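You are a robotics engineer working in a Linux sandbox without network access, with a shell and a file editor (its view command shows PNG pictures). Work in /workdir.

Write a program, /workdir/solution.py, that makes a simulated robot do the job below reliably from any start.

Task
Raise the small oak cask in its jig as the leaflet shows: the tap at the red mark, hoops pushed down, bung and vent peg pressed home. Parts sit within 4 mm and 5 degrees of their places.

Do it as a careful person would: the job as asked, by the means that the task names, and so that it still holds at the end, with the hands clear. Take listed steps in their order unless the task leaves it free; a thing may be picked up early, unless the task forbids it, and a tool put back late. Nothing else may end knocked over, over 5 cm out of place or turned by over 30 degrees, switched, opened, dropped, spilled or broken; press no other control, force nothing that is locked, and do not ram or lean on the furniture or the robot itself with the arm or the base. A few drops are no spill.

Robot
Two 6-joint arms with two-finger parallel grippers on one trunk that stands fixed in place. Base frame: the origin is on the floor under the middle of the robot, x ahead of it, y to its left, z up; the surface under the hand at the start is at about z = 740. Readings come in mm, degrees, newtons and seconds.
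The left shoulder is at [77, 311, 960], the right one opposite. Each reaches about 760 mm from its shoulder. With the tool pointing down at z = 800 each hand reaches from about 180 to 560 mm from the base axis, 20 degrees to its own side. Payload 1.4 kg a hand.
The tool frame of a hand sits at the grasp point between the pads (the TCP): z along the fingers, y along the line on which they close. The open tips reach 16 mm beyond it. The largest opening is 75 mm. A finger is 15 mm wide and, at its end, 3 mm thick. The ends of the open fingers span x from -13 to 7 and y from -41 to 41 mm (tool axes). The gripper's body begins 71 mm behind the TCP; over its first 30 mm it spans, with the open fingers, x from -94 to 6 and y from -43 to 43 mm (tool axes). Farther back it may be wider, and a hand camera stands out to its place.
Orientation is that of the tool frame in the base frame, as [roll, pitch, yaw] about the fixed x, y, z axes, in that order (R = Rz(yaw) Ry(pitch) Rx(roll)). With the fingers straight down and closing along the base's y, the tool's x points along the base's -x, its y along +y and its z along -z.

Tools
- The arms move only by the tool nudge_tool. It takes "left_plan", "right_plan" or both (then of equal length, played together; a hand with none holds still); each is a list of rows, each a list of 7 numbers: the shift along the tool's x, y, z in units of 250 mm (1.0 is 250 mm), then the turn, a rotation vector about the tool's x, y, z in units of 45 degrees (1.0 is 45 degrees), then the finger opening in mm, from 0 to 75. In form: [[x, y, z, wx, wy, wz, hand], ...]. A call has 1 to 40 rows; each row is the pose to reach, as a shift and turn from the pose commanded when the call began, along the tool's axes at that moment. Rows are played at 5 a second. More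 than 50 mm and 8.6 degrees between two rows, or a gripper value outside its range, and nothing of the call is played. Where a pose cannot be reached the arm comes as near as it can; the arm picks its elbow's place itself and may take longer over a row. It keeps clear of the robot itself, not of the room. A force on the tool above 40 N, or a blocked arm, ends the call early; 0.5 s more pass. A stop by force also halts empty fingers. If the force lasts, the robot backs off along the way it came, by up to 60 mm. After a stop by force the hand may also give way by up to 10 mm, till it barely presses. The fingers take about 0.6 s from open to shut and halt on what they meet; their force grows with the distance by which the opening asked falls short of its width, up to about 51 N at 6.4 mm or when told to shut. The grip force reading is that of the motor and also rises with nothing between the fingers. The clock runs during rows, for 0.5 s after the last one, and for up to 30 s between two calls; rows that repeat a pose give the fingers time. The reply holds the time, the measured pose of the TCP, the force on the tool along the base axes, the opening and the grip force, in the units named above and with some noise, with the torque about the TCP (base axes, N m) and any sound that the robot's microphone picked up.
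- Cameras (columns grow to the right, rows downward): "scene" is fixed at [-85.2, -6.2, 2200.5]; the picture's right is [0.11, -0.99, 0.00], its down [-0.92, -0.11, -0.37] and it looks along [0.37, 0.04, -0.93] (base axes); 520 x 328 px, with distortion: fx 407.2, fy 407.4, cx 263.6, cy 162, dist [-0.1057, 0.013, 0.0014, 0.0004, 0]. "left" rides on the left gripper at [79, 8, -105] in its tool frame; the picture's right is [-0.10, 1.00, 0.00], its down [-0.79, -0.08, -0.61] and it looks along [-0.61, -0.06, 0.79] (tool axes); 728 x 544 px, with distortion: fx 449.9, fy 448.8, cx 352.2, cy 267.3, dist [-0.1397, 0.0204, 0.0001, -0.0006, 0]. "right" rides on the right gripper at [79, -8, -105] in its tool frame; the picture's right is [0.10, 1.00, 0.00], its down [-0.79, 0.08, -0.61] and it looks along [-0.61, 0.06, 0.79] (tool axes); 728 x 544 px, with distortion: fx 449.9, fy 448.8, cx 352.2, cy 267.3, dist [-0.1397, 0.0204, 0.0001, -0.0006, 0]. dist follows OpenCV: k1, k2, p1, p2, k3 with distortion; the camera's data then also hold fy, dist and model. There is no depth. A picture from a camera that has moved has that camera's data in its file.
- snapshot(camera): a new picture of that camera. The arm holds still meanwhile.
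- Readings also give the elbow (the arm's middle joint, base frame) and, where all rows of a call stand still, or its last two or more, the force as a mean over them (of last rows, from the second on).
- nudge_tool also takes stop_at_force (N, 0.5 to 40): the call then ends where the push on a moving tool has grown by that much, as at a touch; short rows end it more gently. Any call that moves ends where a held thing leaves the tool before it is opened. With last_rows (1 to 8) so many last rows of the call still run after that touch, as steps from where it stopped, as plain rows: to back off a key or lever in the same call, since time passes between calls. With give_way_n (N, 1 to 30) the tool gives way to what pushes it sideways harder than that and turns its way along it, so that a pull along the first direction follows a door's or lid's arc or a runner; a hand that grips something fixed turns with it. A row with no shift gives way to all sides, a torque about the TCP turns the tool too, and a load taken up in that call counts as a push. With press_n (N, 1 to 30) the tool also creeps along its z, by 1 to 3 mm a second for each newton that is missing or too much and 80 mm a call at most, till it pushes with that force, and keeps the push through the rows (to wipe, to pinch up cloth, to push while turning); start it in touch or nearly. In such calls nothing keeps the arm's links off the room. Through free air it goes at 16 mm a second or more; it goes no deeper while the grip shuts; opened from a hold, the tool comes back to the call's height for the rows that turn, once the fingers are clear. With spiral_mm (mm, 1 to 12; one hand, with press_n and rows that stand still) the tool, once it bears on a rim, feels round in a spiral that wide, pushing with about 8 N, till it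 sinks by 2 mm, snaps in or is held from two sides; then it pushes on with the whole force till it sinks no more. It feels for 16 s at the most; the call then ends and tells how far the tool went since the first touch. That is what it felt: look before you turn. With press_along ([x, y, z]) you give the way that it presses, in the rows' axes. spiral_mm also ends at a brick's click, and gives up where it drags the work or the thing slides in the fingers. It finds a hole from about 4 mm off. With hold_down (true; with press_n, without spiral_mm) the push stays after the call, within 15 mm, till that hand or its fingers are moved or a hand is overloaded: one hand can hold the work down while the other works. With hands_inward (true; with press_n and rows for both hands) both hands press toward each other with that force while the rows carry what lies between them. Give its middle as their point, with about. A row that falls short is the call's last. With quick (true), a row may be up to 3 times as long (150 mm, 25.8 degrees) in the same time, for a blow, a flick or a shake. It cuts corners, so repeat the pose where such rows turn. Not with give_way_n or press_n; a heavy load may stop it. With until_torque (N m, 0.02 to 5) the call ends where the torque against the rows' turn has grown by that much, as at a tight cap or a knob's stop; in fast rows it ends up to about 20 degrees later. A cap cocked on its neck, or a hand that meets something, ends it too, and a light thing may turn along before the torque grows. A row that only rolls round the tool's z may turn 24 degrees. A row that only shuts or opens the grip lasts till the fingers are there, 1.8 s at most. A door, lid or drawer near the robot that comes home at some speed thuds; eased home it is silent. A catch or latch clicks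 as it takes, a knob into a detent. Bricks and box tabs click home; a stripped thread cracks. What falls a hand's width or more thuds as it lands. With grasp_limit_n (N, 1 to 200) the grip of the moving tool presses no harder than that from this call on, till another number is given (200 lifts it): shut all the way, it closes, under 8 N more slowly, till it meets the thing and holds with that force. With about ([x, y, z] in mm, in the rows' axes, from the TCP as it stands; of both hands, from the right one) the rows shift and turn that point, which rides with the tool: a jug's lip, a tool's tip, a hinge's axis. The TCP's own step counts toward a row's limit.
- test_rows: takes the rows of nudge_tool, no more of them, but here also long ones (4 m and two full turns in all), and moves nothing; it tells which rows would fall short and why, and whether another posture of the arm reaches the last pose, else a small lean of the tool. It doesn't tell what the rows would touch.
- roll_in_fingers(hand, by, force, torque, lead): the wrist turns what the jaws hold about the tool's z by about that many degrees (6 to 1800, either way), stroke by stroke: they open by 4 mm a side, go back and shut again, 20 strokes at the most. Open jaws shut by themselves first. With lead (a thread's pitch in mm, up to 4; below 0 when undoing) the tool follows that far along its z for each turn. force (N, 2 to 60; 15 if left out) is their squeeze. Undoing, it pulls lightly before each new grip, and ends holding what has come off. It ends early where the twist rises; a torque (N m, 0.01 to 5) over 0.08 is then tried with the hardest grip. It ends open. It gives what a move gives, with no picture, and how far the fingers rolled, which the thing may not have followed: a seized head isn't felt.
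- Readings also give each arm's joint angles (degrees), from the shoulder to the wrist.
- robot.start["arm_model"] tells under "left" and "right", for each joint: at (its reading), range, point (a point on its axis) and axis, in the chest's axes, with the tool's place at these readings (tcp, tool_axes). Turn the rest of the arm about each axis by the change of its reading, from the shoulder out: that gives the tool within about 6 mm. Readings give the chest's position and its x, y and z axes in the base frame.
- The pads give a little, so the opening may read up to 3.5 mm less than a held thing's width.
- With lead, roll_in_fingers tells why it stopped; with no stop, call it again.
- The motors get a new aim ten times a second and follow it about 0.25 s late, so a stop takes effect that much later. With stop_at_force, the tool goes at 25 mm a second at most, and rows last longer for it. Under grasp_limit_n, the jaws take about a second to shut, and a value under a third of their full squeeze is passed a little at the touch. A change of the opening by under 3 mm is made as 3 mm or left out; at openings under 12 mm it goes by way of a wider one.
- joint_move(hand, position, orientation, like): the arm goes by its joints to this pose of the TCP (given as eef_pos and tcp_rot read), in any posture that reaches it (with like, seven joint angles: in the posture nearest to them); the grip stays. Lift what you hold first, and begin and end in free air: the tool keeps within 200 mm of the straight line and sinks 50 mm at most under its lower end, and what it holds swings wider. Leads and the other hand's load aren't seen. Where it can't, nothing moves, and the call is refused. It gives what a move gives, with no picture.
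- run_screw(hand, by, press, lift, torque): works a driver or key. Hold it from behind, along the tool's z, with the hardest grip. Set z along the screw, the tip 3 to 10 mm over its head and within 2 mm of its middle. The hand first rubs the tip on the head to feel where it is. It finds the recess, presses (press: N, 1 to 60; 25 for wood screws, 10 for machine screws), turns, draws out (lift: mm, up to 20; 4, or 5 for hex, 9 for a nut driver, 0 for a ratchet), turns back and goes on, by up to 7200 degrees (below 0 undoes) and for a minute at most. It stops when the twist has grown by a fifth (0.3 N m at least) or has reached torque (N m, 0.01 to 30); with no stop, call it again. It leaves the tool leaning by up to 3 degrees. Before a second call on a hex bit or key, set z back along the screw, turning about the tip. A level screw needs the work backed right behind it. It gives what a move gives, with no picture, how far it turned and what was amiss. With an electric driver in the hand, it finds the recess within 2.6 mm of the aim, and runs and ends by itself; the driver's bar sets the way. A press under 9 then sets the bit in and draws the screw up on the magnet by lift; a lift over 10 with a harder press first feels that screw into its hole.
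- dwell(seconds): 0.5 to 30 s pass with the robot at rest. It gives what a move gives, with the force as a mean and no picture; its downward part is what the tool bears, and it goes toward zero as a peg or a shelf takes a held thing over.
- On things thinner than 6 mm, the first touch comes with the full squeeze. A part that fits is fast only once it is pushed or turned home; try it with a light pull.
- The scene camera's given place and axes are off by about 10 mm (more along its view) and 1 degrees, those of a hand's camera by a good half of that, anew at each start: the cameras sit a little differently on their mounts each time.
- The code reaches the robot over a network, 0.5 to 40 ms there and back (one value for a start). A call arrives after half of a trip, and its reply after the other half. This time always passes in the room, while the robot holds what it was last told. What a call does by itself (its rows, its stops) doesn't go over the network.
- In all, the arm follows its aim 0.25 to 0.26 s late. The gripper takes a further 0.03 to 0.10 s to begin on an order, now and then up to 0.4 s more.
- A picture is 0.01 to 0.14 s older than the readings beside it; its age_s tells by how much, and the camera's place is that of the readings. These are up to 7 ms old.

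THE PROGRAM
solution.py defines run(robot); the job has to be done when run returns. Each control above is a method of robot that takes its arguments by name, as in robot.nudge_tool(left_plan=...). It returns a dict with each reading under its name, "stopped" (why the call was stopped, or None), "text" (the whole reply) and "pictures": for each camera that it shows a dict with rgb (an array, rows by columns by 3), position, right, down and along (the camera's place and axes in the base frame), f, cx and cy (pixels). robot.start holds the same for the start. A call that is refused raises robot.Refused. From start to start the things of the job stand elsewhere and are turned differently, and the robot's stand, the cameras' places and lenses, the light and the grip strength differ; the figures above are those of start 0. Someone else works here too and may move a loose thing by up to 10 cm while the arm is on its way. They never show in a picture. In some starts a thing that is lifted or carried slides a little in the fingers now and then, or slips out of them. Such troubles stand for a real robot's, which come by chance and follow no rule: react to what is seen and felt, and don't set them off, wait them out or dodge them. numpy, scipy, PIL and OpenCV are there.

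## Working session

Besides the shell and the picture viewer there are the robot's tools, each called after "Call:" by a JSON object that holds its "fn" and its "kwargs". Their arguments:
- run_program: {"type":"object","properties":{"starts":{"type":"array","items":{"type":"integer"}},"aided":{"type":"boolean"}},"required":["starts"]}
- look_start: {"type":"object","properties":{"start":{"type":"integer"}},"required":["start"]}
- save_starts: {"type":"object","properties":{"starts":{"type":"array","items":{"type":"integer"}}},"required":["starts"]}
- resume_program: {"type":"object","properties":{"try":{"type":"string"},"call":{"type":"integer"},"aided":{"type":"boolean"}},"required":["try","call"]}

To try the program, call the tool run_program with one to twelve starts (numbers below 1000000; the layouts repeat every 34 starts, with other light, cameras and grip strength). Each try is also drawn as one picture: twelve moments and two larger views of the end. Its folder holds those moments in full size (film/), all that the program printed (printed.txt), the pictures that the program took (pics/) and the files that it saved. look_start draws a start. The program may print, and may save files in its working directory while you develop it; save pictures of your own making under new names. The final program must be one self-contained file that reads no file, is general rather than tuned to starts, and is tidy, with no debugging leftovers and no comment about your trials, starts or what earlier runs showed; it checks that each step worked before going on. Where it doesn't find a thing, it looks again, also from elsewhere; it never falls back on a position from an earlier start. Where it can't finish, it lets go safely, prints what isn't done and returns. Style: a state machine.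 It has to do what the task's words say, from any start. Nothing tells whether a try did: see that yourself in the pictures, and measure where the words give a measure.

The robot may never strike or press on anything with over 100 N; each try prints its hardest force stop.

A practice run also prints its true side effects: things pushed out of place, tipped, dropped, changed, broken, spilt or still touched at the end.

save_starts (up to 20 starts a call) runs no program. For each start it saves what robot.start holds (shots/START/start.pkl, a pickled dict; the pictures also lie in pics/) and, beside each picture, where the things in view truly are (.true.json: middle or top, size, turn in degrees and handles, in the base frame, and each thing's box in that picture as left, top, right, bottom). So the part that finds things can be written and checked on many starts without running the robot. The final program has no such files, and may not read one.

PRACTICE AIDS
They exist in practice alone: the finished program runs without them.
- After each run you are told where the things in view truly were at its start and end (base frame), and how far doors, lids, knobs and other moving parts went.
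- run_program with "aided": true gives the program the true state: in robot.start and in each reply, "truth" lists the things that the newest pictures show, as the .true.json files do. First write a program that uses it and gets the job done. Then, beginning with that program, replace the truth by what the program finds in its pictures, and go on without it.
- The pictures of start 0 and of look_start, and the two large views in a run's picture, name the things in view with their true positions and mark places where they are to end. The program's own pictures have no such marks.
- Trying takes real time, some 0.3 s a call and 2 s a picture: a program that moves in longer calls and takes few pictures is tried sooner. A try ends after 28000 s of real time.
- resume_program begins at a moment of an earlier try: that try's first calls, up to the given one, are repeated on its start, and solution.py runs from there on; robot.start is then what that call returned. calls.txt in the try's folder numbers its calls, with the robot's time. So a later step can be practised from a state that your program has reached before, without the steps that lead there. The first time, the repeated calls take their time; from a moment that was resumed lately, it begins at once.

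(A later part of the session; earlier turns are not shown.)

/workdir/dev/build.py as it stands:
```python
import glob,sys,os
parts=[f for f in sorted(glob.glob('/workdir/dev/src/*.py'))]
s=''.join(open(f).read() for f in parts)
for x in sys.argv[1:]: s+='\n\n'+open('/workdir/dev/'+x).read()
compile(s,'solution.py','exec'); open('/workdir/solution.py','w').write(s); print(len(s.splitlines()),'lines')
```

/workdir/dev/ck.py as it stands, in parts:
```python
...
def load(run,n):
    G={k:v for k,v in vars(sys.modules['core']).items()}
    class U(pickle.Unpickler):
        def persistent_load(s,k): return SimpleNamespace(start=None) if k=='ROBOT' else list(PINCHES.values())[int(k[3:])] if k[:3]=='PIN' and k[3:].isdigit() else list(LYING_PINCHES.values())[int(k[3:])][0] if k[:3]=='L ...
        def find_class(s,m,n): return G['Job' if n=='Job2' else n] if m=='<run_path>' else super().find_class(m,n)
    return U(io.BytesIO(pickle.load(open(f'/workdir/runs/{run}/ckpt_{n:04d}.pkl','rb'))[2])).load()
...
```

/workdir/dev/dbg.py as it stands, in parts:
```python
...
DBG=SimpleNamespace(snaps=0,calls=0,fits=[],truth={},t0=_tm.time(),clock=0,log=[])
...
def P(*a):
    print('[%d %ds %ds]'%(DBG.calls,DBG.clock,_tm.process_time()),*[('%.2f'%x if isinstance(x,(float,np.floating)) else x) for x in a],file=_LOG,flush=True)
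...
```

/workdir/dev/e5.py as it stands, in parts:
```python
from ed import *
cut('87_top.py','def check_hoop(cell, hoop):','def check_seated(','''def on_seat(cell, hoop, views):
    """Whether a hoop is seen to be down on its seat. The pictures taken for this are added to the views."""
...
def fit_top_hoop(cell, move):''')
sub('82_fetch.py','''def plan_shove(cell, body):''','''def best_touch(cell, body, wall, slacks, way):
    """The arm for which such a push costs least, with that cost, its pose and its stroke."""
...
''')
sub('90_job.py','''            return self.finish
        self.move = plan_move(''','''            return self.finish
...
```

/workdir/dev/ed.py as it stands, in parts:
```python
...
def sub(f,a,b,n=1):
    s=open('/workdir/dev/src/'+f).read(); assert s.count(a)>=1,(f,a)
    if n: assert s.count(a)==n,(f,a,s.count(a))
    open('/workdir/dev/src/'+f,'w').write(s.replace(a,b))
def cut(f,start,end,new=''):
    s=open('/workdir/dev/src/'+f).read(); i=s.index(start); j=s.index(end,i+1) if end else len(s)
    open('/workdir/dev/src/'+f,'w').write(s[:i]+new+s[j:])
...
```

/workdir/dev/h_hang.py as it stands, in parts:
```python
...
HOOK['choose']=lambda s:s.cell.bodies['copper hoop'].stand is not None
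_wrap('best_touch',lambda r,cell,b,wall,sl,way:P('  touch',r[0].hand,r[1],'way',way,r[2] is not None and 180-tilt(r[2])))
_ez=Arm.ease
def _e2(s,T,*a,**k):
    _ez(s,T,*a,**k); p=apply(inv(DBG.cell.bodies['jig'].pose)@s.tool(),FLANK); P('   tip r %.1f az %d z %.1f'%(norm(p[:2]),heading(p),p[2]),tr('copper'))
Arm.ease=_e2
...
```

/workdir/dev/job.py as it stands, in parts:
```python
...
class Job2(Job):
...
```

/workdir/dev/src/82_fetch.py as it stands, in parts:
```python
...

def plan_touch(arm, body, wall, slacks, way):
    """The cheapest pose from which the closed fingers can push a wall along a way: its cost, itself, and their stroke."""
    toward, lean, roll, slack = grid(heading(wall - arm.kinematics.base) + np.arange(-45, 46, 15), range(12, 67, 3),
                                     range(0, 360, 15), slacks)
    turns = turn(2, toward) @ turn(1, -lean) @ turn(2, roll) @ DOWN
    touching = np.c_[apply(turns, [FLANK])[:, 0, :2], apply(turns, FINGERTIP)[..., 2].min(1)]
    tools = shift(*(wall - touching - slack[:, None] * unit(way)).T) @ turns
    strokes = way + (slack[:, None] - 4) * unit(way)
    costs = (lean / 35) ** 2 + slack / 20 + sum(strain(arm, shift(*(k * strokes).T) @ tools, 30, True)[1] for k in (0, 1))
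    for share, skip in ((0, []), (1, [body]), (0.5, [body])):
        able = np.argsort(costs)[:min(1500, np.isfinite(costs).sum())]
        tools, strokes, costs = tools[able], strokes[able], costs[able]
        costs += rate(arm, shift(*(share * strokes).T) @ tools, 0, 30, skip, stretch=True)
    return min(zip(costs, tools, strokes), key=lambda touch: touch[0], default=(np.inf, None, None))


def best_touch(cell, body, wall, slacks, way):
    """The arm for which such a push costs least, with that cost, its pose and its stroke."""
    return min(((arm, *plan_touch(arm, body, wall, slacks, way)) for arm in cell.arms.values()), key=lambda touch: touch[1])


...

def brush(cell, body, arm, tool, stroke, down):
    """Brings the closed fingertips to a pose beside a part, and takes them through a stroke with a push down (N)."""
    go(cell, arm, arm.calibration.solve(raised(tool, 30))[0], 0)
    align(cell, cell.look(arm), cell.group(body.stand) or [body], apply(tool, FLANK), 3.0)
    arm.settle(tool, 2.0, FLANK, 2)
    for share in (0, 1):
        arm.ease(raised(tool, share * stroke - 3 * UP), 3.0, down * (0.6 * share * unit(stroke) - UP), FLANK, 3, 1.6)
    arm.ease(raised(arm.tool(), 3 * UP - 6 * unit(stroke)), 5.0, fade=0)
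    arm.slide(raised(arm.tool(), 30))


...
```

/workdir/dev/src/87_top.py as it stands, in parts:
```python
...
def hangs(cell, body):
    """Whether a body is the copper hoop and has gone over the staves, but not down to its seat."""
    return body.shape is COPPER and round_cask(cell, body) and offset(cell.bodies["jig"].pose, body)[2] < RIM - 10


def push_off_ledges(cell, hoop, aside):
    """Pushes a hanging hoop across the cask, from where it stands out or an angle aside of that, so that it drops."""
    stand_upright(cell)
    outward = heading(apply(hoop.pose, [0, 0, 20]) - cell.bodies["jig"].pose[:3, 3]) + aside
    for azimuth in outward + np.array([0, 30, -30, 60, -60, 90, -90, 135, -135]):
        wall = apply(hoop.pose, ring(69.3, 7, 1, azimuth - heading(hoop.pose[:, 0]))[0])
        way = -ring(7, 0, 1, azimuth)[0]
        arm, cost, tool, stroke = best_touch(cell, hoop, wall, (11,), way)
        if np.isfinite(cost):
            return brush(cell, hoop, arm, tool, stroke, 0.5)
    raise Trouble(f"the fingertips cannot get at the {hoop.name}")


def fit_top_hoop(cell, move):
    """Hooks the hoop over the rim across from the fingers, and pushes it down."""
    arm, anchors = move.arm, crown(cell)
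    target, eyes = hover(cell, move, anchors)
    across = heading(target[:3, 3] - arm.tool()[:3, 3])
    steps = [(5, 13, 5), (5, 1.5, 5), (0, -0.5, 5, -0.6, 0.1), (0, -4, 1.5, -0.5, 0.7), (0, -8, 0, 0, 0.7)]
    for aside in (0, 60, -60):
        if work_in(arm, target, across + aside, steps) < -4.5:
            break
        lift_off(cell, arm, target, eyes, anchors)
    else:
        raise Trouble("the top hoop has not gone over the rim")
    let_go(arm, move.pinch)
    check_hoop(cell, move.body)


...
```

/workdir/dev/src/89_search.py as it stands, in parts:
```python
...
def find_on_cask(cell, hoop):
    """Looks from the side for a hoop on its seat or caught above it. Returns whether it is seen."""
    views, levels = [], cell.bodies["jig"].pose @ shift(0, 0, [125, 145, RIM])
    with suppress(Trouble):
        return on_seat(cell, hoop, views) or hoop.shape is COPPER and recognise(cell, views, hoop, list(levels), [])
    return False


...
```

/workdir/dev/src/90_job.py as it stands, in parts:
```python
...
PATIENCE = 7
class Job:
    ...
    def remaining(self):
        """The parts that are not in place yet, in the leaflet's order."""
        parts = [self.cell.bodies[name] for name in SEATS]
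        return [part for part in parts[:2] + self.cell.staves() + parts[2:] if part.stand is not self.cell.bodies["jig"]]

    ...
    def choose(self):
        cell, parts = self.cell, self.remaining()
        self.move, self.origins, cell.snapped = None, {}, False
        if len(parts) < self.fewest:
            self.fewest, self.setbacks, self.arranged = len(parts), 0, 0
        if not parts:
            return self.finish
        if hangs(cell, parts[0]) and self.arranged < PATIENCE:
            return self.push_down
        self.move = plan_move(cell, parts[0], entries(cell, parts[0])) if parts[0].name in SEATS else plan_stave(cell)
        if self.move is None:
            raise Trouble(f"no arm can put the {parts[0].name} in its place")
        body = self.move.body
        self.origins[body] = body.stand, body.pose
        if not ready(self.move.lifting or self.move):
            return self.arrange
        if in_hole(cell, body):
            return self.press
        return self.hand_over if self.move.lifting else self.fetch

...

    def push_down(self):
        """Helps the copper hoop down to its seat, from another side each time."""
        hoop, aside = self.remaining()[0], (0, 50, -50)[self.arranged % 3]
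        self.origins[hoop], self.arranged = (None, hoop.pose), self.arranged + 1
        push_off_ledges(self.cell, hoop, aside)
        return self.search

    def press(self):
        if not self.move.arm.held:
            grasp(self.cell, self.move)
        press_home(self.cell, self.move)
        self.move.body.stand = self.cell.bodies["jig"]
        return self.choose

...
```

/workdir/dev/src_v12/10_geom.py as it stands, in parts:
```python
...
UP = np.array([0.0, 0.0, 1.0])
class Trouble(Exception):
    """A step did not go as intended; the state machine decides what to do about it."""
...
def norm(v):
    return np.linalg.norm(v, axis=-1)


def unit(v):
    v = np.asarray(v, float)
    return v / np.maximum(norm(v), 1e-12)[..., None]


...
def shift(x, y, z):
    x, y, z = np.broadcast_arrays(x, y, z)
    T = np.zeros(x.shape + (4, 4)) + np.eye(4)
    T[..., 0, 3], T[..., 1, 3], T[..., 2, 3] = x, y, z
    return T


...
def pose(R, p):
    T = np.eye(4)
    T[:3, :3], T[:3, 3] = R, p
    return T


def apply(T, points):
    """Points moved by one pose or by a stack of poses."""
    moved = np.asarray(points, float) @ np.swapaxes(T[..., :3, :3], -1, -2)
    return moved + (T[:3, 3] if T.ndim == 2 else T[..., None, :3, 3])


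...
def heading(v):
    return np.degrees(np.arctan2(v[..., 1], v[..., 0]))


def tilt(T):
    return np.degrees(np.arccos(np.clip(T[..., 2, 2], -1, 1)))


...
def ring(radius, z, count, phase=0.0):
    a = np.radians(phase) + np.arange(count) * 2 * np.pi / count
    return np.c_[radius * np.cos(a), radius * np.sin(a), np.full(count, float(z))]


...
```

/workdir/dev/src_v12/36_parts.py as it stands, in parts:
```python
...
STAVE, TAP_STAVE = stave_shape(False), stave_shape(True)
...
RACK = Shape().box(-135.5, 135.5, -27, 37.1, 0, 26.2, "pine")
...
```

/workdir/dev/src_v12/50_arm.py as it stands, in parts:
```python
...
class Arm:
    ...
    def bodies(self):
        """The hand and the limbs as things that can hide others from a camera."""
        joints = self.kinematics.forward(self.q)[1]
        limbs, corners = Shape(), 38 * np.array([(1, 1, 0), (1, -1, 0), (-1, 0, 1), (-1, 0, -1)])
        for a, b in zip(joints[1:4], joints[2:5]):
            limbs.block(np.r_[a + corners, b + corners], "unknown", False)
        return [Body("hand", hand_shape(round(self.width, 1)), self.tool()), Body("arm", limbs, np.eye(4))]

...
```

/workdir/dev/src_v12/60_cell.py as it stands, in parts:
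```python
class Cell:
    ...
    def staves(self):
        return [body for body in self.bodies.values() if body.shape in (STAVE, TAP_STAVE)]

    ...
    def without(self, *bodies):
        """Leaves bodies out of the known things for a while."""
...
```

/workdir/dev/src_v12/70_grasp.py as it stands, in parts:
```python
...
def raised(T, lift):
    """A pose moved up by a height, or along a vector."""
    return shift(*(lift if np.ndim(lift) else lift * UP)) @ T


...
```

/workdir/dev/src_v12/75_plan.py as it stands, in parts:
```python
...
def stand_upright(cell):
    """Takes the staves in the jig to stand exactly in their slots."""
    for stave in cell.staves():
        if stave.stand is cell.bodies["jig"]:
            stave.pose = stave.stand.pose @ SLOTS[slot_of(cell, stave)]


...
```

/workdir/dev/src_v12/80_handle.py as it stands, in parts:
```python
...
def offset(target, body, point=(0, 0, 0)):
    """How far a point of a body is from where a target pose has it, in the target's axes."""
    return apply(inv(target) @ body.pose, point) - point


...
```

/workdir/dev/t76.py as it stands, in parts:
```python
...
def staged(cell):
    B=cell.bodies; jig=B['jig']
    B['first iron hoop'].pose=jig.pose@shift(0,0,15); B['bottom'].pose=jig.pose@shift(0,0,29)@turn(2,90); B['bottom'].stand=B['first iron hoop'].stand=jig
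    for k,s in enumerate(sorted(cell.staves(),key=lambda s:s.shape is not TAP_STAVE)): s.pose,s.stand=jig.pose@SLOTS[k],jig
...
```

```bash
cd /workdir/dev; cat ../runs/059_start135/log.txt | grep -v "fit#" | cut -c1-170; sed -i 's/job.arranged=2/job.arranged=1/' h_hang2.py; python build.py dbg.py job.py h_hang2.py
```

```text
[61 0s 0s] RESUME /workdir/runs/057_start135/ckpt_0061.pkl 771.40
[585 0s 0s] STATE begin
[585 0s 0s] STATE search
[586 1300s 0s]   watch from [ -79.2 -236.9  162. ]
[588 1301s 1s]   heights [145.8 146.8 147.8 148.8 150.3] ('copper hoop', array([ -6., -11.,  38.]), -55.0, 0)
[589 1304s 1s]   watch from [-124.1  145.9  212. ]
[591 1305s 1s]   heights [137.8 137.8 138.8 138.3 137.3] ('copper hoop', array([ -6., -11.,  38.]), -55.0, 0)
[591 1305s 2s]   recognise True 2 0 [487.9 107.8 895.7] tilt 0.28 z [-0.  0.  1.] x [ 1. -0.  0.] ('copper hoop', array([ -2., -14.,  -3.]), -55.0, 0)
[592 1307s 2s] CKPT choose
[592 1307s 2s] STATE push_down
[592 1307s 4s]   touch left 3.59 way [ 0.1 -7.  -0. ] 24.00
[596 1324s 5s]    tip r 83.8 az 93 z 160.5 copper(486, 94, 893)/0
[597 1326s 5s]    tip r 83.6 az 91 z 163.6 copper(486, 94, 893)/0
[598 1328s 5s]    tip r 85.4 az 91 z 160.7 copper(486, 94, 893)/0
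[599 1331s 5s]    tip r 71.9 az 93 z 157.4 copper(486, 89, 893)/2
[600 1332s 5s]    tip r 75.8 az 92 z 160.1 copper(486, 92, 893)/0
[601 1334s 5s] STATE search
[602 1342s 5s]   watch from [-107.   200.2  180. ]
[604 1343s 6s]   heights [144.3 143.3 142.3 141.3 140.3] ('copper hoop', array([ -6., -13.,  38.]), -56.0, 0)
[605 1346s 6s]   watch from [-69.2 131.7 248.5]
[607 1347s 6s]   heights [145.3 139.8 136.8 133.8 129.3] ('copper hoop', array([ -6., -13.,  38.]), -56.0, 0)
[607 1347s 7s]   recognise True 2 0 [489.5 105.7 893.5] tilt 0.37 z [0. 0. 1.] x [ 1.  0. -0.] ('copper hoop', array([ -3., -14.,  -0.]), -56.0, 0)
[608 1350s 7s] CKPT choose
[608 1350s 7s] STATE push_down
[608 1350s 10s]   touch left 3.42 way [ 6.2 -3.3 -0. ] 12.00
[613 1369s 10s]    tip r 82.3 az 150 z 159.8 copper(486, 92, 893)/0
[614 1371s 10s]    tip r 82.3 az 151 z 156.7 copper(486, 92, 893)/0
[615 1373s 11s]    tip r 67.6 az 151 z 156.4 copper(494, 90, 893)/0
[616 1374s 11s]    tip r 71.2 az 151 z 160.5 copper(494, 90, 893)/0
[617 1376s 11s] STATE search
[619 1387s 11s]   watch from [-105.7  198.8  183.7]
[621 1388s 11s]   heights [143.8 145.8 146.8 148.3 150.3] ('copper hoop', array([  2., -15.,  38.]), -56.0, 0)
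[622 1391s 11s]   watch from [-69.7 131.4 249. ]
[624 1392s 12s]   heights [142.3 146.8 150.3 153.8] ('copper hoop', array([  2., -15.,  38.]), -56.0, 0)
[624 1392s 13s]   recognise True 2 0 [494.  104.6 893.2] tilt 0.29 z [0. 0. 1.] x [ 1.  0. -0.] ('copper hoop', array([  0., -15.,  -0.]), -56.0, 0)
[625 1395s 13s] CKPT choose
[625 1395s 13s] STATE push_down
[625 1395s 15s]   touch left 4.65 way [-4.1 -5.6 -0. ] 33.00
[630 1413s 16s]    tip r 81.8 az 50 z 161.0 copper(494, 90, 893)/0
[631 1416s 16s]    tip r 81.2 az 52 z 153.6 copper(494, 90, 893)/0
[632 1418s 16s]    tip r 67.6 az 52 z 154.9 copper(485, 86, 893)/0
[633 1419s 16s]    tip r 71.8 az 52 z 156.9 copper(485, 87, 893)/0
[634 1421s 16s] STATE search
[636 1432s 16s]   watch from [-105.9  198.9  181.8]
[638 1433s 16s]   heights [150.8 148.3 146.3 144.8 141.8] ('copper hoop', array([ -7., -18.,  38.]), -58.0, 0)
[639 1436s 17s]   watch from [-70.2 131.4 248.9]
[641 1437s 17s]   heights [154.8 146.8 143.8 137.3] ('copper hoop', array([ -7., -18.,  38.]), -58.0, 0)
[641 1437s 19s]   recognise True 2 0 [487.2 101.5 892.9] tilt 0.66 z [-0. -0.  1.] x [1. 0. 0.] ('copper hoop', array([ -2., -15.,   0.]), -58.0, 0)
[642 1440s 19s] CKPT choose
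[642 1440s 19s] STATE push_down
[642 1440s 22s]   touch left 3.16 way [ 6.7 -2.  -0. ] 12.00
[647 1460s 23s]    tip r 84.8 az 165 z 159.0 copper(485, 87, 893)/0
[648 1462s 23s]    tip r 84.7 az 164 z 154.9 copper(485, 87, 893)/0
[649 1464s 23s]    tip r 70.3 az 166 z 153.8 copper(491, 85, 893)/0
[650 1466s 23s]    tip r 73.0 az 164 z 156.8 copper(491, 85, 893)/0
[651 1467s 23s] STATE search
[653 1480s 23s]   watch from [-105.8  198.5  182.2]
[655 1481s 24s]   heights [150.8 150.3 149.8 149.3 149.3] ('copper hoop', array([ -1., -20.,  38.]), -59.0, 0)
[656 1484s 24s]   watch from [-70.2 132.4 248.1]
[658 1485s 24s]   heights [159.3 157.3 156.8 157.3] ('copper hoop', array([ -1., -20.,  38.]), -59.0, 0)
[658 1485s 25s]   recognise True 2 0 [492.6 101.8 893.3] tilt 1.10 z [ 0. -0.  1.] x [ 1.  0. -0.] ('copper hoop', array([ -2., -17.,  -0.]), -59.0, 0)
[659 1487s 25s] CKPT choose
[659 1487s 25s] STATE push_down
[659 1487s 28s]   touch right 4.80 way [-1.9  6.7 -0. ] 39.00
[663 1502s 28s]    tip r 86.0 az -76 z 154.3 copper(491, 85, 893)/0
[664 1504s 28s]    tip r 82.7 az -74 z 159.0 copper(491, 85, 893)/0
[665 1506s 28s]    tip r 83.2 az -76 z 155.7 copper(491, 85, 893)/0
[666 1509s 28s]    tip r 70.1 az -77 z 153.2 copper(486, 89, 893)/0
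[667 1510s 28s]    tip r 74.2 az -77 z 156.1 copper(486, 88, 893)/0
[668 1512s 28s] STATE search
[669 1515s 28s]   watch from [-143.8 -192.8  156. ]
[671 1516s 28s]   heights [142.3 143.3 143.3 143.3 143.8] ('copper hoop', array([ -6., -17.,  38.]), -58.0, 0)
[671 1516s 28s]   watch from [-70.3 131.6 248.7]
[673 1518s 29s]   heights [151.3 147.3 143.8 138.8] ('copper hoop', array([ -6., -17.,  38.]), -58.0, 0)
[673 1518s 30s]   recognise True 2 0 [489.5 102.9 894.6] tilt 0.53 z [ 0. -0.  1.] x [ 1.  0. -0.] ('copper hoop', array([ -4., -15.,  -2.]), -58.0, 0)
[674 1520s 30s] CKPT choose
[674 1520s 32s] STATE arrange
[674 1520s 34s] STATE search
[675 1527s 34s]   watch from [-108.5  198.8  181.8]
[677 1528s 34s]   heights [148.8 147.3 145.3 144.3 142.8] ('copper hoop', array([ -6., -17.,  38.]), -58.0, 0)
[678 1535s 35s]   watch from [ -63.1 -154.   222.3]
[680 1536s 35s]   heights [137.8 140.3 141.8 142.8 143.3] ('copper hoop', array([ -6., -17.,  38.]), -58.0, 0)
[680 1536s 36s]   recognise True 2 0 [490.3 103.1 893.9] tilt 0.15 z [0. 0. 1.] x [ 1.  0. -0.] ('copper hoop', array([ -4., -15.,  -1.]), -58.0, 0)
[681 1539s 36s] CKPT choose
[681 1539s 36s] DONE copper hoop None ('copper hoop', array([ -4., -15.,  -1.]), -58.0, 0) 4200100011
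[681 1539s 38s] STATE arrange
[681 1539s 41s] STATE search
[682 1546s 41s]   watch from [ -94.7 -205.2  171.3]
[684 1547s 41s]   heights [141.8 142.8 143.3 142.8 143.3] ('copper hoop', array([ -6., -17.,  38.]), -58.0, 0)
[685 1550s 42s]   watch from [ -61.3 -154.9  222.9]
[687 1551s 42s]   heights [138.8 140.8 142.3 142.8 143.3] ('copper hoop', array([ -6., -17.,  38.]), -58.0, 0)
[687 1551s 43s]   recognise True 2 0 [490.4 103.5 893.5] tilt 0.20 z [-0.  0.  1.] x [ 1.  0. -0.] ('copper hoop', array([ -4., -16.,  -1.]), -58.0, 0)
[688 1553s 43s] CKPT choose
[688 1553s 43s] DONE copper hoop None ('copper hoop', array([ -4., -16.,  -1.]), -58.0, 0) 4200100011
[688 1553s 45s] STATE arrange
[688 1553s 47s] STATE search
[689 1560s 47s]   watch from [ -94.9 -205.6  171.3]
[691 1561s 47s]   heights [142.3 142.8 143.3 143.3 143.8] ('copper hoop', array([ -6., -17.,  38.]), -58.0, 0)
[692 1563s 47s]   watch from [ -61.4 -155.6  222.4]
[694 1565s 48s]   heights [136.3 139.3 140.8 141.8 142.8] ('copper hoop', array([ -6., -17.,  38.]), -58.0, 0)
[694 1565s 49s]   recognise True 2 0 [490.2 103.2 893.8] tilt 0.68 z [-0.  0.  1.] x [1. 0. 0.] ('copper hoop', array([ -4., -15.,  -1.]), -58.0, 0)
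[695 1567s 49s] CKPT choose
[695 1567s 49s] DONE copper hoop None ('copper hoop', array([ -4., -15.,  -1.]), -58.0, 0) 4200100011
[695 1567s 51s] STATE arrange
[695 1567s 53s] STATE search
[696 1574s 53s]   watch from [ -95.8 -205.6  172. ]
[698 1575s 53s]   heights [142.3 143.3 143.3 143.3 143.8] ('copper hoop', array([ -6., -17.,  38.]), -58.0, 0)
[699 1578s 54s]   watch from [ -61.3 -156.   222.2]
[701 1579s 54s]   heights [138.8 140.8 141.8 142.3 143.3] ('copper hoop', array([ -6., -17.,  38.]), -58.0, 0)
[701 1579s 55s]   recognise True 2 0 [490.3 103.4 893.7] tilt 0.24 z [0. 0. 1.] x [ 1.  0. -0.] ('copper hoop', array([ -4., -15.,  -1.]), -58.0, 0)
[702 1581s 55s] CKPT choose
[702 1581s 55s] DONE copper hoop None ('copper hoop', array([ -4., -15.,  -1.]), -58.0, 0) 4200100011
[702 1581s 57s] STATE arrange
[702 1581s 60s] STATE search
[703 1588s 60s]   watch from [ -95.6 -205.3  172.6]
[705 1589s 60s]   heights [141.8 142.8 142.8 143.3 143.3] ('copper hoop', array([ -6., -17.,  38.]), -58.0, 0)
[706 1592s 60s]   watch from [ -61.4 -155.7  221.5]
[708 1593s 60s]   heights [137.8 140.3 141.8 142.8 144.3] ('copper hoop', array([ -6., -17.,  38.]), -58.0, 0)
[708 1593s 62s]   recognise True 2 0 [490.3 103.8 893.4] tilt 0.42 z [-0. -0.  1.] x [1. 0. 0.] ('copper hoop', array([ -4., -16.,  -0.]), -58.0, 0)
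[709 1595s 62s] CKPT choose
[709 1595s 62s] DONE copper hoop None ('copper hoop', array([ -4., -16.,  -0.]), -58.0, 0) 4200100011
[709 1595s 63s] STATE arrange
[709 1595s 65s] STATE search
[710 1602s 65s]   watch from [ -95.3 -206.   171.4]
[712 1603s 65s]   heights [141.8 142.8 143.3 143.3 143.3] ('copper hoop', array([ -6., -17.,  38.]), -58.0, 0)
[713 1605s 66s]   watch from [ -60.6 -155.8  222.1]
[715 1606s 66s]   heights [138.8 141.3 142.3 142.3 143.3] ('copper hoop', array([ -6., -17.,  38.]), -58.0, 0)
[715 1606s 67s]   recognise True 2 0 [490.6 103.9 893.3] tilt 0.42 z [-0.  0.  1.] x [1. 0. 0.] ('copper hoop', array([ -5., -16.,  -0.]), -58.0, 0)
[716 1609s 67s] CKPT choose
[716 1609s 67s] DONE copper hoop None ('copper hoop', array([ -5., -16.,  -0.]), -58.0, 0) 4200100011
[716 1609s 68s] STATE arrange
[716 1609s 70s] STATE search
[717 1614s 70s]   watch from [ -95.6 -204.6  172.3]
[719 1615s 70s]   heights [141.8 142.3 142.8 142.8 143.3] ('copper hoop', array([ -6., -17.,  38.]), -58.0, 0)
[720 1618s 71s]   watch from [ -60.4 -155.6  222.7]
[722 1619s 71s]   heights [136.8 139.8 141.3 142.3 142.8] ('copper hoop', array([ -6., -17.,  38.]), -58.0, 0)
[722 1619s 72s]   recognise True 2 0 [490.1 103.5 893.5] tilt 0.14 z [ 0. -0.  1.] x [ 1.  0. -0.] ('copper hoop', array([ -4., -16.,  -0.]), -58.0, 0)
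[723 1622s 72s] CKPT choose
[723 1622s 72s] DONE copper hoop None ('copper hoop', array([ -4., -16.,  -0.]), -58.0, 0) 4200100011
[723 1622s 74s] STATE arrange
[723 1622s 74s] TROUBLE arrange 1 Trouble('the copper hoop cannot be brought within reach')
[723 1622s 74s] STATE recover
[723 1622s 74s] STATE search
[724 1627s 75s]   watch from [ -94.7 -205.2  172.5]
[726 1628s 75s]   heights [141.8 142.8 142.8 142.8 143.3] ('copper hoop', array([ -6., -17.,  38.]), -58.0, 0)
[727 1630s 75s]   watch from [ -61.4 -155.6  222.4]
[729 1631s 75s]   heights [136.8 139.8 141.3 141.8 143.8] ('copper hoop', array([ -6., -17.,  38.]), -58.0, 0)
[729 1631s 77s]   recognise True 2 0 [488.9 102.3 895. ] tilt 0.60 z [-0.  0.  1.] x [1.  0.1 0. ] ('copper hoop', array([ -3., -14.,  -2.]), -58.0, 0)
[730 1634s 77s] CKPT choose
[730 1634s 77s] DONE copper hoop None ('copper hoop', array([ -3., -14.,  -2.]), -58.0, 0) 4200100011
[730 1634s 79s] STATE arrange
[730 1634s 79s] TROUBLE arrange 2 Trouble('the copper hoop cannot be brought within reach')
[730 1634s 79s] STATE recover
[730 1634s 79s] STATE search
[731 1639s 79s]   watch from [ -96.1 -205.7  173.2]
[733 1640s 79s]   heights [142.3 142.8 143.3 143.3 143.3] ('copper hoop', array([ -6., -17.,  38.]), -58.0, 0)
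[734 1643s 79s]   watch from [ -61.2 -156.3  222.8]
[736 1644s 80s]   heights [136.8 139.8 141.3 142.3 143.8] ('copper hoop', array([ -6., -17.,  38.]), -58.0, 0)
[736 1644s 81s]   recognise True 2 0 [490.2 103.4 893.7] tilt 0.22 z [-0. -0.  1.] x [1. 0. 0.] ('copper hoop', array([ -4., -15.,  -1.]), -58.0, 0)
[737 1647s 81s] CKPT choose
[737 1647s 81s] DONE copper hoop None ('copper hoop', array([ -4., -15.,  -1.]), -58.0, 0) 4200100011
[737 1647s 83s] STATE arrange
[737 1647s 83s] TROUBLE arrange 3 Trouble('the copper hoop cannot be brought within reach')
[737 1647s 83s] STATE recover
[737 1647s 83s] STATE search
[738 1651s 83s]   watch from [ -95.2 -205.9  171.1]
[740 1652s 83s]   heights [141.8 142.8 143.3 143.3 143.8] ('copper hoop', array([ -6., -17.,  38.]), -58.0, 0)
[741 1655s 84s]   watch from [ -62.2 -155.1  223. ]
[743 1656s 84s]   heights [138.3 140.8 141.8 142.8 143.3] ('copper hoop', array([ -6., -17.,  38.]), -58.0, 0)
[743 1656s 85s]   recognise True 2 0 [490.3 103.4 893.6] tilt 0.25 z [0. 0. 1.] x [ 1.  0. -0.] ('copper hoop', array([ -4., -15.,  -1.]), -58.0, 0)
[744 1659s 85s] CKPT choose
[744 1659s 85s] DONE copper hoop None ('copper hoop', array([ -4., -15.,  -1.]), -58.0, 0) 4200100011
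[744 1659s 87s] STATE arrange
[744 1659s 87s] TROUBLE arrange 4 Trouble('the copper hoop cannot be brought within reach')
[744 1659s 87s] STATE recover
[744 1659s 87s] STATE search
[745 1663s 88s]   watch from [ -95.5 -205.1  172.1]
[747 1664s 88s]   heights [141.8 142.8 143.3 143.3 143.3] ('copper hoop', array([ -6., -17.,  38.]), -58.0, 0)
[748 1667s 88s]   watch from [ -61.7 -156.3  223.3]
[750 1668s 88s]   heights [137.8 140.3 141.8 142.3 144.3] ('copper hoop', array([ -6., -17.,  38.]), -58.0, 0)
[750 1668s 90s]   recognise True 2 0 [490.2 102.9 894. ] tilt 0.44 z [-0.  0.  1.] x [1. 0. 0.] ('copper hoop', array([ -4., -15.,  -1.]), -58.0, 0)
[751 1671s 90s] CKPT choose
[751 1671s 90s] DONE copper hoop None ('copper hoop', array([ -4., -15.,  -1.]), -58.0, 0) 4200100011
[751 1671s 92s] STATE arrange
[751 1671s 92s] TROUBLE arrange 5 Trouble('the copper hoop cannot be brought within reach')
[751 1671s 92s] STATE recover
[751 1671s 92s] STATE search
[752 1676s 92s]   watch from [ -95.2 -206.   170.8]
[754 1677s 92s]   heights [141.8 142.8 143.3 143.3 143.8] ('copper hoop', array([ -6., -17.,  38.]), -58.0, 0)
[755 1679s 92s]   watch from [ -60.9 -156.4  223.1]
[757 1680s 93s]   heights [136.3 139.3 140.8 142.3 143.3] ('copper hoop', array([ -6., -17.,  38.]), -58.0, 0)
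[757 1680s 94s]   recognise True 2 0 [490.2 103.4 893.6] tilt 0.41 z [-0. -0.  1.] x [1. 0. 0.] ('copper hoop', array([ -4., -15.,  -1.]), -58.0, 0)
[758 1683s 94s] CKPT choose
[758 1683s 94s] DONE copper hoop None ('copper hoop', array([ -4., -15.,  -1.]), -58.0, 0) 4200100011
[758 1683s 96s] STATE arrange
[758 1683s 96s] TROUBLE arrange 6 Trouble('the copper hoop cannot be brought within reach')
[758 1683s 96s] STATE recover
[758 1683s 96s] STATE search
[759 1688s 96s]   watch from [ -95.7 -205.2  173.2]
[761 1689s 97s]   heights [142.3 142.8 143.3 143.3 143.8] ('copper hoop', array([ -6., -17.,  38.]), -58.0, 0)
[762 1692s 97s]   watch from [ -60.6 -155.5  222.7]
[764 1693s 97s]   heights [137.8 140.3 141.8 142.3 143.3] ('copper hoop', array([ -6., -17.,  38.]), -58.0, 0)
[764 1693s 98s]   recognise True 2 0 [490.4 103.6 893.6] tilt 0.14 z [-0.  0.  1.] x [1. 0. 0.] ('copper hoop', array([ -4., -16.,  -1.]), -58.0, 0)
[765 1695s 98s] CKPT choose
[765 1695s 98s] DONE copper hoop None ('copper hoop', array([ -4., -16.,  -1.]), -58.0, 0) 4200100011
[765 1695s 100s] STATE arrange
[765 1695s 100s] TROUBLE arrange 7 Trouble('the copper hoop cannot be brought within reach')
[765 1695s 100s] STATE give_up
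[765 1695s 100s] STATE finish
[767 1709s 100s] END ['copper hoop', 'second iron hoop', 'head', 'bung', 'peg']
3094 lines
```

Call:
{"fn": "resume_program", "kwargs": {"try": "056_start135", "call": 585, "aided": true}}

```text
start 135: the program ran to its end; ended at 1383 s after 36 calls; force stops 0; side effects: none; picture: runs/060_start135/film.png
truly, at the start (base frame, mm): tap stave middle [372.0, -48.0, 821.0], turned -99.0 degrees; oak stave middle [377.0, -102.0, 821.0], turned -99.0 degrees; oak stave middle [369.0, -153.0, 821.0], turned -99.0 degrees; oak stave middle [361.0, -205.0, 821.0], turned -99.0 degrees; oak stave middle [352.0, -256.0, 821.0], turned -99.0 degrees; oak stave middle [361.0, 489.0, 821.0], turned -58.0 degrees; oak stave middle [388.0, 445.0, 821.0], turned -58.0 degrees; oak stave middle [417.0, 401.0, 821.0], turned -58.0 degrees; oak stave middle [443.0, 356.0, 821.0], turned -58.0 degrees; oak stave middle [470.0, 312.0, 821.0], turned -58.0 degrees; iron hoop middle [627.0, 263.0, 750.0], turned -79.0 degrees; iron hoop middle [687.0, 437.0, 750.0], turned -94.0 degrees; copper hoop middle [613.0, -275.0, 748.0], turned -94.0 degrees; cask bottom middle [638.0, 59.0, 751.0], turned -74.0 degrees; cask head middle [633.0, -120.0, 750.0], turned -90.0 degrees; rubber bung middle [404.0, -377.0, 761.0], turned -105.0 degrees
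truly, at the end (base frame, mm): tap stave middle [415.0, 90.0, 830.0], turned -90.0 degrees; oak stave middle [508.0, 31.0, 830.0], turned 17.0 degrees; oak stave middle [440.0, 126.0, 830.0], turned -125.0 degrees; oak stave middle [550.0, 91.0, 830.0], turned 90.0 degrees; oak stave middle [539.0, 53.0, 830.0], turned 54.0 degrees; oak stave middle [539.0, 127.0, 830.0], turned 126.0 degrees; oak stave middle [509.0, 149.0, 830.0], turned 162.0 degrees; oak stave middle [470.0, 148.0, 830.0], turned -163.0 degrees; oak stave middle [470.0, 32.0, 830.0], turned -19.0 degrees; oak stave middle [439.0, 54.0, 830.0], turned -54.0 degrees; iron hoop middle [490.0, 90.0, 765.0], turned -104.0 degrees; iron hoop middle [687.0, 437.0, 750.0], turned -94.0 degrees; copper hoop middle [490.0, 90.0, 855.0], turned -53.0 degrees; cask bottom middle [490.0, 90.0, 780.0], turned -90.0 degrees; cask head middle [633.0, -120.0, 750.0], turned -90.0 degrees; rubber bung middle [404.0, -377.0, 761.0], turned -105.0 degrees
```

```bash
cd /workdir/dev; cp final_v12.py ../solution.py; cat ../runs/060_start135/log.txt | grep -v "fit#" | cut -c1-170
```

```text
[61 0s 0s] RESUME /workdir/runs/057_start135/ckpt_0061.pkl 771.40
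[585 0s 0s] STATE begin
[585 0s 0s] STATE search
[586 1300s 1s]   watch from [ -78.1 -238.   160.3]
[588 1301s 1s]   heights [145.3 146.8 147.8 148.8 150.3] ('copper hoop', array([ -6., -11.,  38.]), -55.0, 0)
[589 1304s 1s]   watch from [-125.3  146.2  211.3]
[591 1305s 1s]   heights [137.3 138.3 138.8 138.8 137.3] ('copper hoop', array([ -6., -11.,  38.]), -55.0, 0)
[591 1305s 2s]   recognise True 2 0 [489.5 105.9 894.5] tilt 0.63 z [0. 0. 1.] x [ 1.  0. -0.] ('copper hoop', array([ -4., -12.,  -1.]), -55.0, 0)
[592 1307s 2s] CKPT choose
[592 1307s 2s] STATE push_down
[592 1307s 5s]   touch left 3.73 way [ 6.7  2.1 -0. ] 18.00
[597 1326s 5s]    tip r 82.2 az -165 z 161.9 copper(486, 94, 893)/0
[598 1328s 5s]    tip r 82.5 az -166 z 157.8 copper(486, 94, 893)/0
[599 1330s 5s]    tip r 68.1 az -165 z 158.0 copper(494, 94, 893)/1
[600 1331s 5s]    tip r 73.9 az -164 z 161.2 copper(494, 94, 893)/1
[601 1333s 5s] STATE search
[603 1345s 6s]   watch from [-106.8  199.8  180.6]
[605 1346s 6s]   heights [139.8 142.3 144.3 146.3 148.8] ('copper hoop', array([  2., -11.,  38.]), -55.0, 1)
[606 1350s 7s]   watch from [-70.2 130.2 248.4]
[608 1351s 7s]   heights [129.8 135.8 141.8 145.8] ('copper hoop', array([  2., -11.,  38.]), -55.0, 1)
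[608 1351s 8s]   recognise True 2 0 [493.7 106.9 893.5] tilt 1.01 z [0. 0. 1.] x [ 1.  0. -0.] ('copper hoop', array([  0., -13.,  -0.]), -55.0, 1)
[609 1353s 8s] CKPT choose
[609 1353s 8s] STATE push_down
[609 1353s 10s]   touch left 5.22 way [-7.  -0.6 -0. ] 24.00
[613 1366s 10s]    tip r 82.4 az 5 z 158.1 copper(494, 94, 893)/1
[614 1368s 10s]    tip r 81.6 az 6 z 154.5 copper(494, 94, 893)/1
[615 1371s 10s]    tip r 66.3 az 6 z 152.6 copper(490, 90, 855)/0
[616 1372s 10s]    tip r 71.4 az 7 z 158.8 copper(490, 90, 855)/0
[617 1374s 10s] STATE search
[618 1381s 11s]   watch from [-107.4  199.1  181.1]
[620 1382s 11s]   heights [107.3 107.3 107.8 107.3 107.8] ('copper hoop', array([ -2., -15.,   0.]), -53.0, 0)
[621 1383s 11s] CKPT choose
```

```bash
cd /workdir/dev; cat > e6.py <<'E'
from ed import *
cut('87_top.py','def push_off_ledges(','def fit_top_hoop(','''def push_off_ledges(cell, hoop, aside):
    """Pushes a hanging hoop across the cask, from where it stands out or an angle aside of that, so that it drops."""
    outward = heading(apply(hoop.pose, [0, 0, 20]) - cell.bodies["jig"].pose[:3, 3]) + aside
    for azimuth in outward + np.array([0, 30, -30, 60, -60, 90, -90, 135, -135]):
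        wall = apply(hoop.pose, ring(69.3, 7, 1, azimuth - heading(hoop.pose[:, 0]))[0])
        arm, cost, tool, stroke = best_touch(cell, hoop, wall, (11,), -ring(7, 0, 1, azimuth)[0])
        if np.isfinite(cost):
            return brush(cell, hoop, arm, tool, stroke, 0.5)
    raise Trouble(f"the fingertips cannot get at the {hoop.name}")


def right_tap_stave(cell, hoop):
    """Pushes the tap stave upright below a hanging hoop, which takes its ledge from under the hoop."""
    stave, hanging = next(stave for stave in cell.staves() if stave.shape is TAP_STAVE), hoop.pose
    hoop.pose = raised(hanging, -12)
    arm, cost, tool, stroke = best_touch(cell, stave, apply(stave.pose, [76, 0, 95]), (11,), -8 * stave.pose[:3, 0])
    hoop.pose = hanging
    if not np.isfinite(cost):
        raise Trouble("the fingertips cannot get at the tap stave")
    brush(cell, hoop, arm, tool, stroke, 0.5)


''')
cut('90_job.py','    def push_down(self):','    def press(self):','''    def push_down(self):
        """Helps the copper hoop down to its seat, in another way each time."""
        cell, hoop = self.cell, self.remaining()[0]
        self.origins[hoop], self.arranged = (None, hoop.pose), self.arranged + 1
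        stand_upright(cell)
        if self.arranged % 2 and offset(cell.bodies["jig"].pose, hoop)[0] < -1:
            right_tap_stave(cell, hoop)
        else:
            push_off_ledges(cell, hoop, (0, 0, 40, 0, 0, -40)[self.arranged // 2 % 6])
        return self.search

''')
sub('90_job.py','if hangs(cell, parts[0]) and self.arranged < PATIENCE:','if hangs(cell, parts[0]) and self.arranged < 2 * PATIENCE:')
E
python e6.py; sed -i "s/tr('copper'))/tr('copper'),tilts())/" h_hang.py; sed -i "s/^HOOK\['choose'\].*/HOOK['choose']=lambda s:s.cell.bodies['copper hoop'].stand is not None or s.arranged>=globals().get('MOST',5)/" h_hang.py; python build.py dbg.py job.py h_hang.py; cat > sh.sh <<'E'
#!/bin/bash
grep -v -E "fit#|CKPT|watch|heights|STATE search|recognise True" $(ls -d /workdir/runs/0* | tail -1)/log.txt | sed -E 's/^\[([0-9]+) [0-9]+s [0-9]+s\] +/\1 /' | cut -c1-120
E
chmod +x sh.sh
```

```text
3104 lines
```

Call:
{"fn": "resume_program", "kwargs": {"try": "056_start135", "call": 585, "aided": true}}

```text
start 135: the program ran to its end; ended at 1391 s after 41 calls; force stops 0; side effects: none; picture: runs/061_start135/film.png
truly, at the start (base frame, mm): tap stave middle [372.0, -48.0, 821.0], turned -99.0 degrees; oak stave middle [377.0, -102.0, 821.0], turned -99.0 degrees; oak stave middle [369.0, -153.0, 821.0], turned -99.0 degrees; oak stave middle [361.0, -205.0, 821.0], turned -99.0 degrees; oak stave middle [352.0, -256.0, 821.0], turned -99.0 degrees; oak stave middle [361.0, 489.0, 821.0], turned -58.0 degrees; oak stave middle [388.0, 445.0, 821.0], turned -58.0 degrees; oak stave middle [417.0, 401.0, 821.0], turned -58.0 degrees; oak stave middle [443.0, 356.0, 821.0], turned -58.0 degrees; oak stave middle [470.0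, 312.0, 821.0], turned -58.0 degrees; iron hoop middle [627.0, 263.0, 750.0], turned -79.0 degrees; iron hoop middle [687.0, 437.0, 750.0], turned -94.0 degrees; copper hoop middle [613.0, -275.0, 748.0], turned -94.0 degrees; cask bottom middle [638.0, 59.0, 751.0], turned -74.0 degrees; cask head middle [633.0, -120.0, 750.0], turned -90.0 degrees; rubber bung middle [404.0, -377.0, 761.0], turned -105.0 degrees
truly, at the end (base frame, mm): tap stave middle [415.0, 90.0, 830.0], turned -90.0 degrees; oak stave middle [508.0, 32.0, 830.0], turned 18.0 degrees; oak stave middle [439.0, 126.0, 830.0], turned -126.0 degrees; oak stave middle [551.0, 91.0, 830.0], turned 90.0 degrees; oak stave middle [539.0, 53.0, 830.0], turned 54.0 degrees; oak stave middle [539.0, 127.0, 830.0], turned 126.0 degrees; oak stave middle [508.0, 149.0, 830.0], turned 161.0 degrees; oak stave middle [470.0, 148.0, 830.0], turned -162.0 degrees; oak stave middle [470.0, 32.0, 830.0], turned -18.0 degrees; oak stave middle [440.0, 54.0, 830.0], turned -53.0 degrees; iron hoop middle [490.0, 90.0, 765.0], turned -104.0 degrees; iron hoop middle [687.0, 437.0, 750.0], turned -94.0 degrees; copper hoop middle [489.0, 91.0, 855.0], turned -55.0 degrees; cask bottom middle [490.0, 90.0, 780.0], turned -90.0 degrees; cask head middle [633.0, -120.0, 750.0], turned -90.0 degrees; rubber bung middle [404.0, -377.0, 761.0], turned -105.0 degrees
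```

```bash
cd /workdir/dev; cp final_v12.py ../solution.py; ./sh.sh
```

```text
61 RESUME /workdir/runs/057_start135/ckpt_0061.pkl 771.40
585 STATE begin
592 STATE push_down
592 touch left inf way [ 8.   0.2 -0. ] False
592 TROUBLE push_down 1 Trouble('the fingertips cannot get at the tap stave')
592 STATE recover
599 STATE push_down
599 touch left 3.29 way [ 4.8 -5.1 -0. ] 18.00
603 tip r 83.6 az 131 z 157.5 copper(486, 94, 893)/0 3000000000
604 tip r 85.0 az 131 z 156.1 copper(486, 94, 893)/0 3000000000
605 tip r 72.6 az 132 z 154.3 copper(490, 93, 893)/1 2000020000
606 tip r 78.1 az 132 z 158.3 copper(488, 94, 893)/0 3000010000
613 STATE push_down
613 touch left 3.68 way [ 2.2 -6.6 -0. ] 21.00
617 tip r 83.9 az 108 z 161.0 copper(488, 94, 893)/0 3000010000
618 tip r 83.4 az 107 z 156.8 copper(488, 94, 893)/0 3000010000
619 tip r 67.7 az 107 z 155.6 copper(489, 91, 855)/0 0000000000
620 tip r 71.8 az 106 z 159.1 copper(489, 91, 855)/0 0000000000
```

```bash
cd /workdir/dev; cat > e7.py <<'E'
from ed import *
sub('82_fetch.py','''def plan_touch(arm, body, wall, slacks, way):
    """The cheapest pose from which the closed fingers can push a wall along a way: its cost, itself, and their stroke."""
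''','''def plan_touch(arm, body, wall, slacks, way, headroom):
    """The cheapest pose from which the closed fingers can push a wall along a way: its cost, itself, and their stroke.

    They come down to that pose from above, and keep some headroom along the stroke.
    """
''')
sub('82_fetch.py','''for share, skip in ((0, []), (1, [body]), (0.5, [body])):''','''for share, lift, skip in ((0, 30, []), (1, headroom, [body]), (0.5, headroom, [body])):''')
sub('82_fetch.py','''@ tools, 0, 30, skip, stretch=True)''','''@ tools, 0, lift, skip, stretch=True)''')
sub('82_fetch.py','def best_touch(cell, body, wall, slacks, way):','def best_touch(cell, body, wall, slacks, way, headroom=30):')
sub('82_fetch.py','''    return min(((arm, *plan_touch(arm, body, wall, slacks, way)) for arm in cell.arms.values()), key=lambda touch: touch[1])
''','''    touches = [(arm, *plan_touch(arm, body, wall, slacks, way, headroom)) for arm in cell.arms.values()]
    return min(touches, key=lambda touch: touch[1])
''')
sub('82_fetch.py','''def brush(cell, body, arm, tool, stroke, down):
    """Brings the closed fingertips to a pose beside a part, and takes them through a stroke with a push down (N)."""''','''def brush(cell, body, arm, tool, stroke, down, back=6):
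    """Brings the closed fingertips to a pose beside a part, then through a stroke with a push down (N), a way back and up."""''')
sub('82_fetch.py','3 * UP - 6 * unit(stroke)','3 * UP - back * unit(stroke)')
cut('87_top.py','    stave, hanging = next(','def fit_top_hoop(','''    stave = next(stave for stave in cell.staves() if stave.shape is TAP_STAVE)
    arm, cost, tool, stroke = best_touch(cell, stave, apply(stave.pose, [76, 0, 98]), (11,), -8 * stave.pose[:3, 0], 10)
    if not np.isfinite(cost):
        raise Trouble("the fingertips cannot get at the tap stave")
    brush(cell, hoop, arm, tool, stroke, 0.5, norm(stroke) + 4)


''')
E
python e7.py; sed -i "s/lambda r,cell,b,wall,sl,way:/lambda r,cell,b,wall,sl,way,*a:/" h_hang.py; cat > t79.py <<'E'
from t76 import *
job=load('057_start135',61); cell=job.cell; staged(cell); jig=cell.bodies['jig']; hoop=cell.bodies['copper hoop']; J0=jig.pose.copy()
for xy in ((0,0),(-35,-60),(-30,0),(50,70),(50,-40),(85,-20)):
    jig.pose=shift(*xy,0)@J0; staged(cell); hoop.pose=jig.pose@shift(-4,0,146)
    st=next(s for s in cell.staves() if s.shape is TAP_STAVE)
    with cell.without(*[b for b in cell.bodies.values() if 'rack' in b.name and b.shape is RACK and xy!=(0,0)]):
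        arm,c,T,s=best_touch(cell,st,apply(st.pose,[76,0,98]),(11,),-8*st.pose[:3,0],10)
    print(jig.pose[:2,3],arm.hand,c,T is not None and (180-tilt(T),heading(T[:,2]),T[:3,0]))
E
python t79.py; python build.py dbg.py job.py h_hang.py
```

```text
[491.88 104.53] left 3.662708027045147 (np.float64(32.99999999999997), np.float64(0.9995640304022697), array([-0.02,  1.  , -0.  ]))
[456.88  44.53] left 3.821074012338154 (np.float64(36.0), np.float64(-8.723657945224032), array([0.15, 0.99, 0.  ]))
[461.88 104.53] left 3.618658408704201 (np.float64(32.99999999999997), np.float64(-1.1890914974672833), array([ 0.02,  1.  , -0.  ]))
[541.88 174.53] left 3.6602128742653015 (np.float64(36.0), np.float64(-2.4072733498909478), array([0.04, 1.  , 0.  ]))
[541.88  64.53] left 3.9100551464430544 (np.float64(36.0), np.float64(-0.31013892553168304), array([0.01, 1.  , 0.  ]))
[576.88  84.53] left 3.956515172711911 (np.float64(36.0), np.float64(-11.234123008702065), array([0.19, 0.98, 0.  ]))
3106 lines
```

Call:
{"fn": "resume_program", "kwargs": {"try": "056_start135", "call": 585, "aided": true}}

```text
start 135: the program ran to its end; ended at 1351 s after 21 calls; force stops 0; side effects: none; picture: runs/062_start135/film.png
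truly, at the start (base frame, mm): tap stave middle [372.0, -48.0, 821.0], turned -99.0 degrees; oak stave middle [377.0, -102.0, 821.0], turned -99.0 degrees; oak stave middle [369.0, -153.0, 821.0], turned -99.0 degrees; oak stave middle [361.0, -205.0, 821.0], turned -99.0 degrees; oak stave middle [352.0, -256.0, 821.0], turned -99.0 degrees; oak stave middle [361.0, 489.0, 821.0], turned -58.0 degrees; oak stave middle [388.0, 445.0, 821.0], turned -58.0 degrees; oak stave middle [417.0, 401.0, 821.0], turned -58.0 degrees; oak stave middle [443.0, 356.0, 821.0], turned -58.0 degrees; oak stave middle [470.0, 312.0, 821.0], turned -58.0 degrees; iron hoop middle [627.0, 263.0, 750.0], turned -79.0 degrees; iron hoop middle [687.0, 437.0, 750.0], turned -94.0 degrees; copper hoop middle [613.0, -275.0, 748.0], turned -94.0 degrees; cask bottom middle [638.0, 59.0, 751.0], turned -74.0 degrees; cask head middle [633.0, -120.0, 750.0], turned -90.0 degrees; rubber bung middle [404.0, -377.0, 761.0], turned -105.0 degrees
truly, at the end (base frame, mm): tap stave middle [415.0, 91.0, 830.0], turned -91.0 degrees; oak stave middle [508.0, 32.0, 830.0], turned 18.0 degrees; oak stave middle [439.0, 127.0, 830.0], turned -126.0 degrees; oak stave middle [550.0, 91.0, 830.0], turned 90.0 degrees; oak stave middle [539.0, 54.0, 830.0], turned 54.0 degrees; oak stave middle [539.0, 127.0, 830.0], turned 126.0 degrees; oak stave middle [508.0, 149.0, 830.0], turned 162.0 degrees; oak stave middle [471.0, 149.0, 830.0], turned -162.0 degrees; oak stave middle [471.0, 32.0, 830.0], turned -18.0 degrees; oak stave middle [439.0, 54.0, 830.0], turned -55.0 degrees; iron hoop middle [489.0, 90.0, 765.0], turned -104.0 degrees; iron hoop middle [687.0, 437.0, 750.0], turned -94.0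 degrees; copper hoop middle [488.0, 90.0, 855.0], turned -55.0 degrees; cask bottom middle [490.0, 90.0, 780.0], turned -90.0 degrees; cask head middle [633.0, -120.0, 750.0], turned -90.0 degrees; rubber bung middle [404.0, -377.0, 761.0], turned -105.0 degrees
```

```bash
cd /workdir/dev; cp final_v12.py ../solution.py; ./sh.sh
```

```text
61 RESUME /workdir/runs/057_start135/ckpt_0061.pkl 771.40
585 STATE begin
592 STATE push_down
592 touch left 3.34 way [ 8.   0.2 -0. ] 30.00
597 tip r 87.4 az -179 z 120.5 copper(486, 94, 893)/0 3000000000
598 tip r 87.5 az 179 z 114.9 copper(486, 94, 893)/0 3000000000
599 tip r 73.8 az 179 z 113.6 copper(490, 90, 855)/0 0000000000
600 tip r 92.4 az -179 z 116.6 copper(490, 90, 855)/0 1000000000
```

```bash
cd /workdir/dev; cat > h_hang3.py <<'E'
def _begin(s):
    cell=s.cell; h=cell.bodies['copper hoop']
    for az in BAD:
        find_on_cask(cell,h)
        if not hangs(cell,h): break
        push_off_ledges(cell,h,az-heading(apply(h.pose,[0,0,20])-cell.bodies['jig'].pose[:3,3]))
    P('STATE own logic'); s.origins={h:DBG.origin}; return s.search
_begin.__name__='begin'; Job2.begin=_begin
MOST=8
E
echo "BAD=(85,)" > h_b.py; python build.py dbg.py job.py h_hang.py h_hang3.py h_b.py
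```

```text
3120 lines
```

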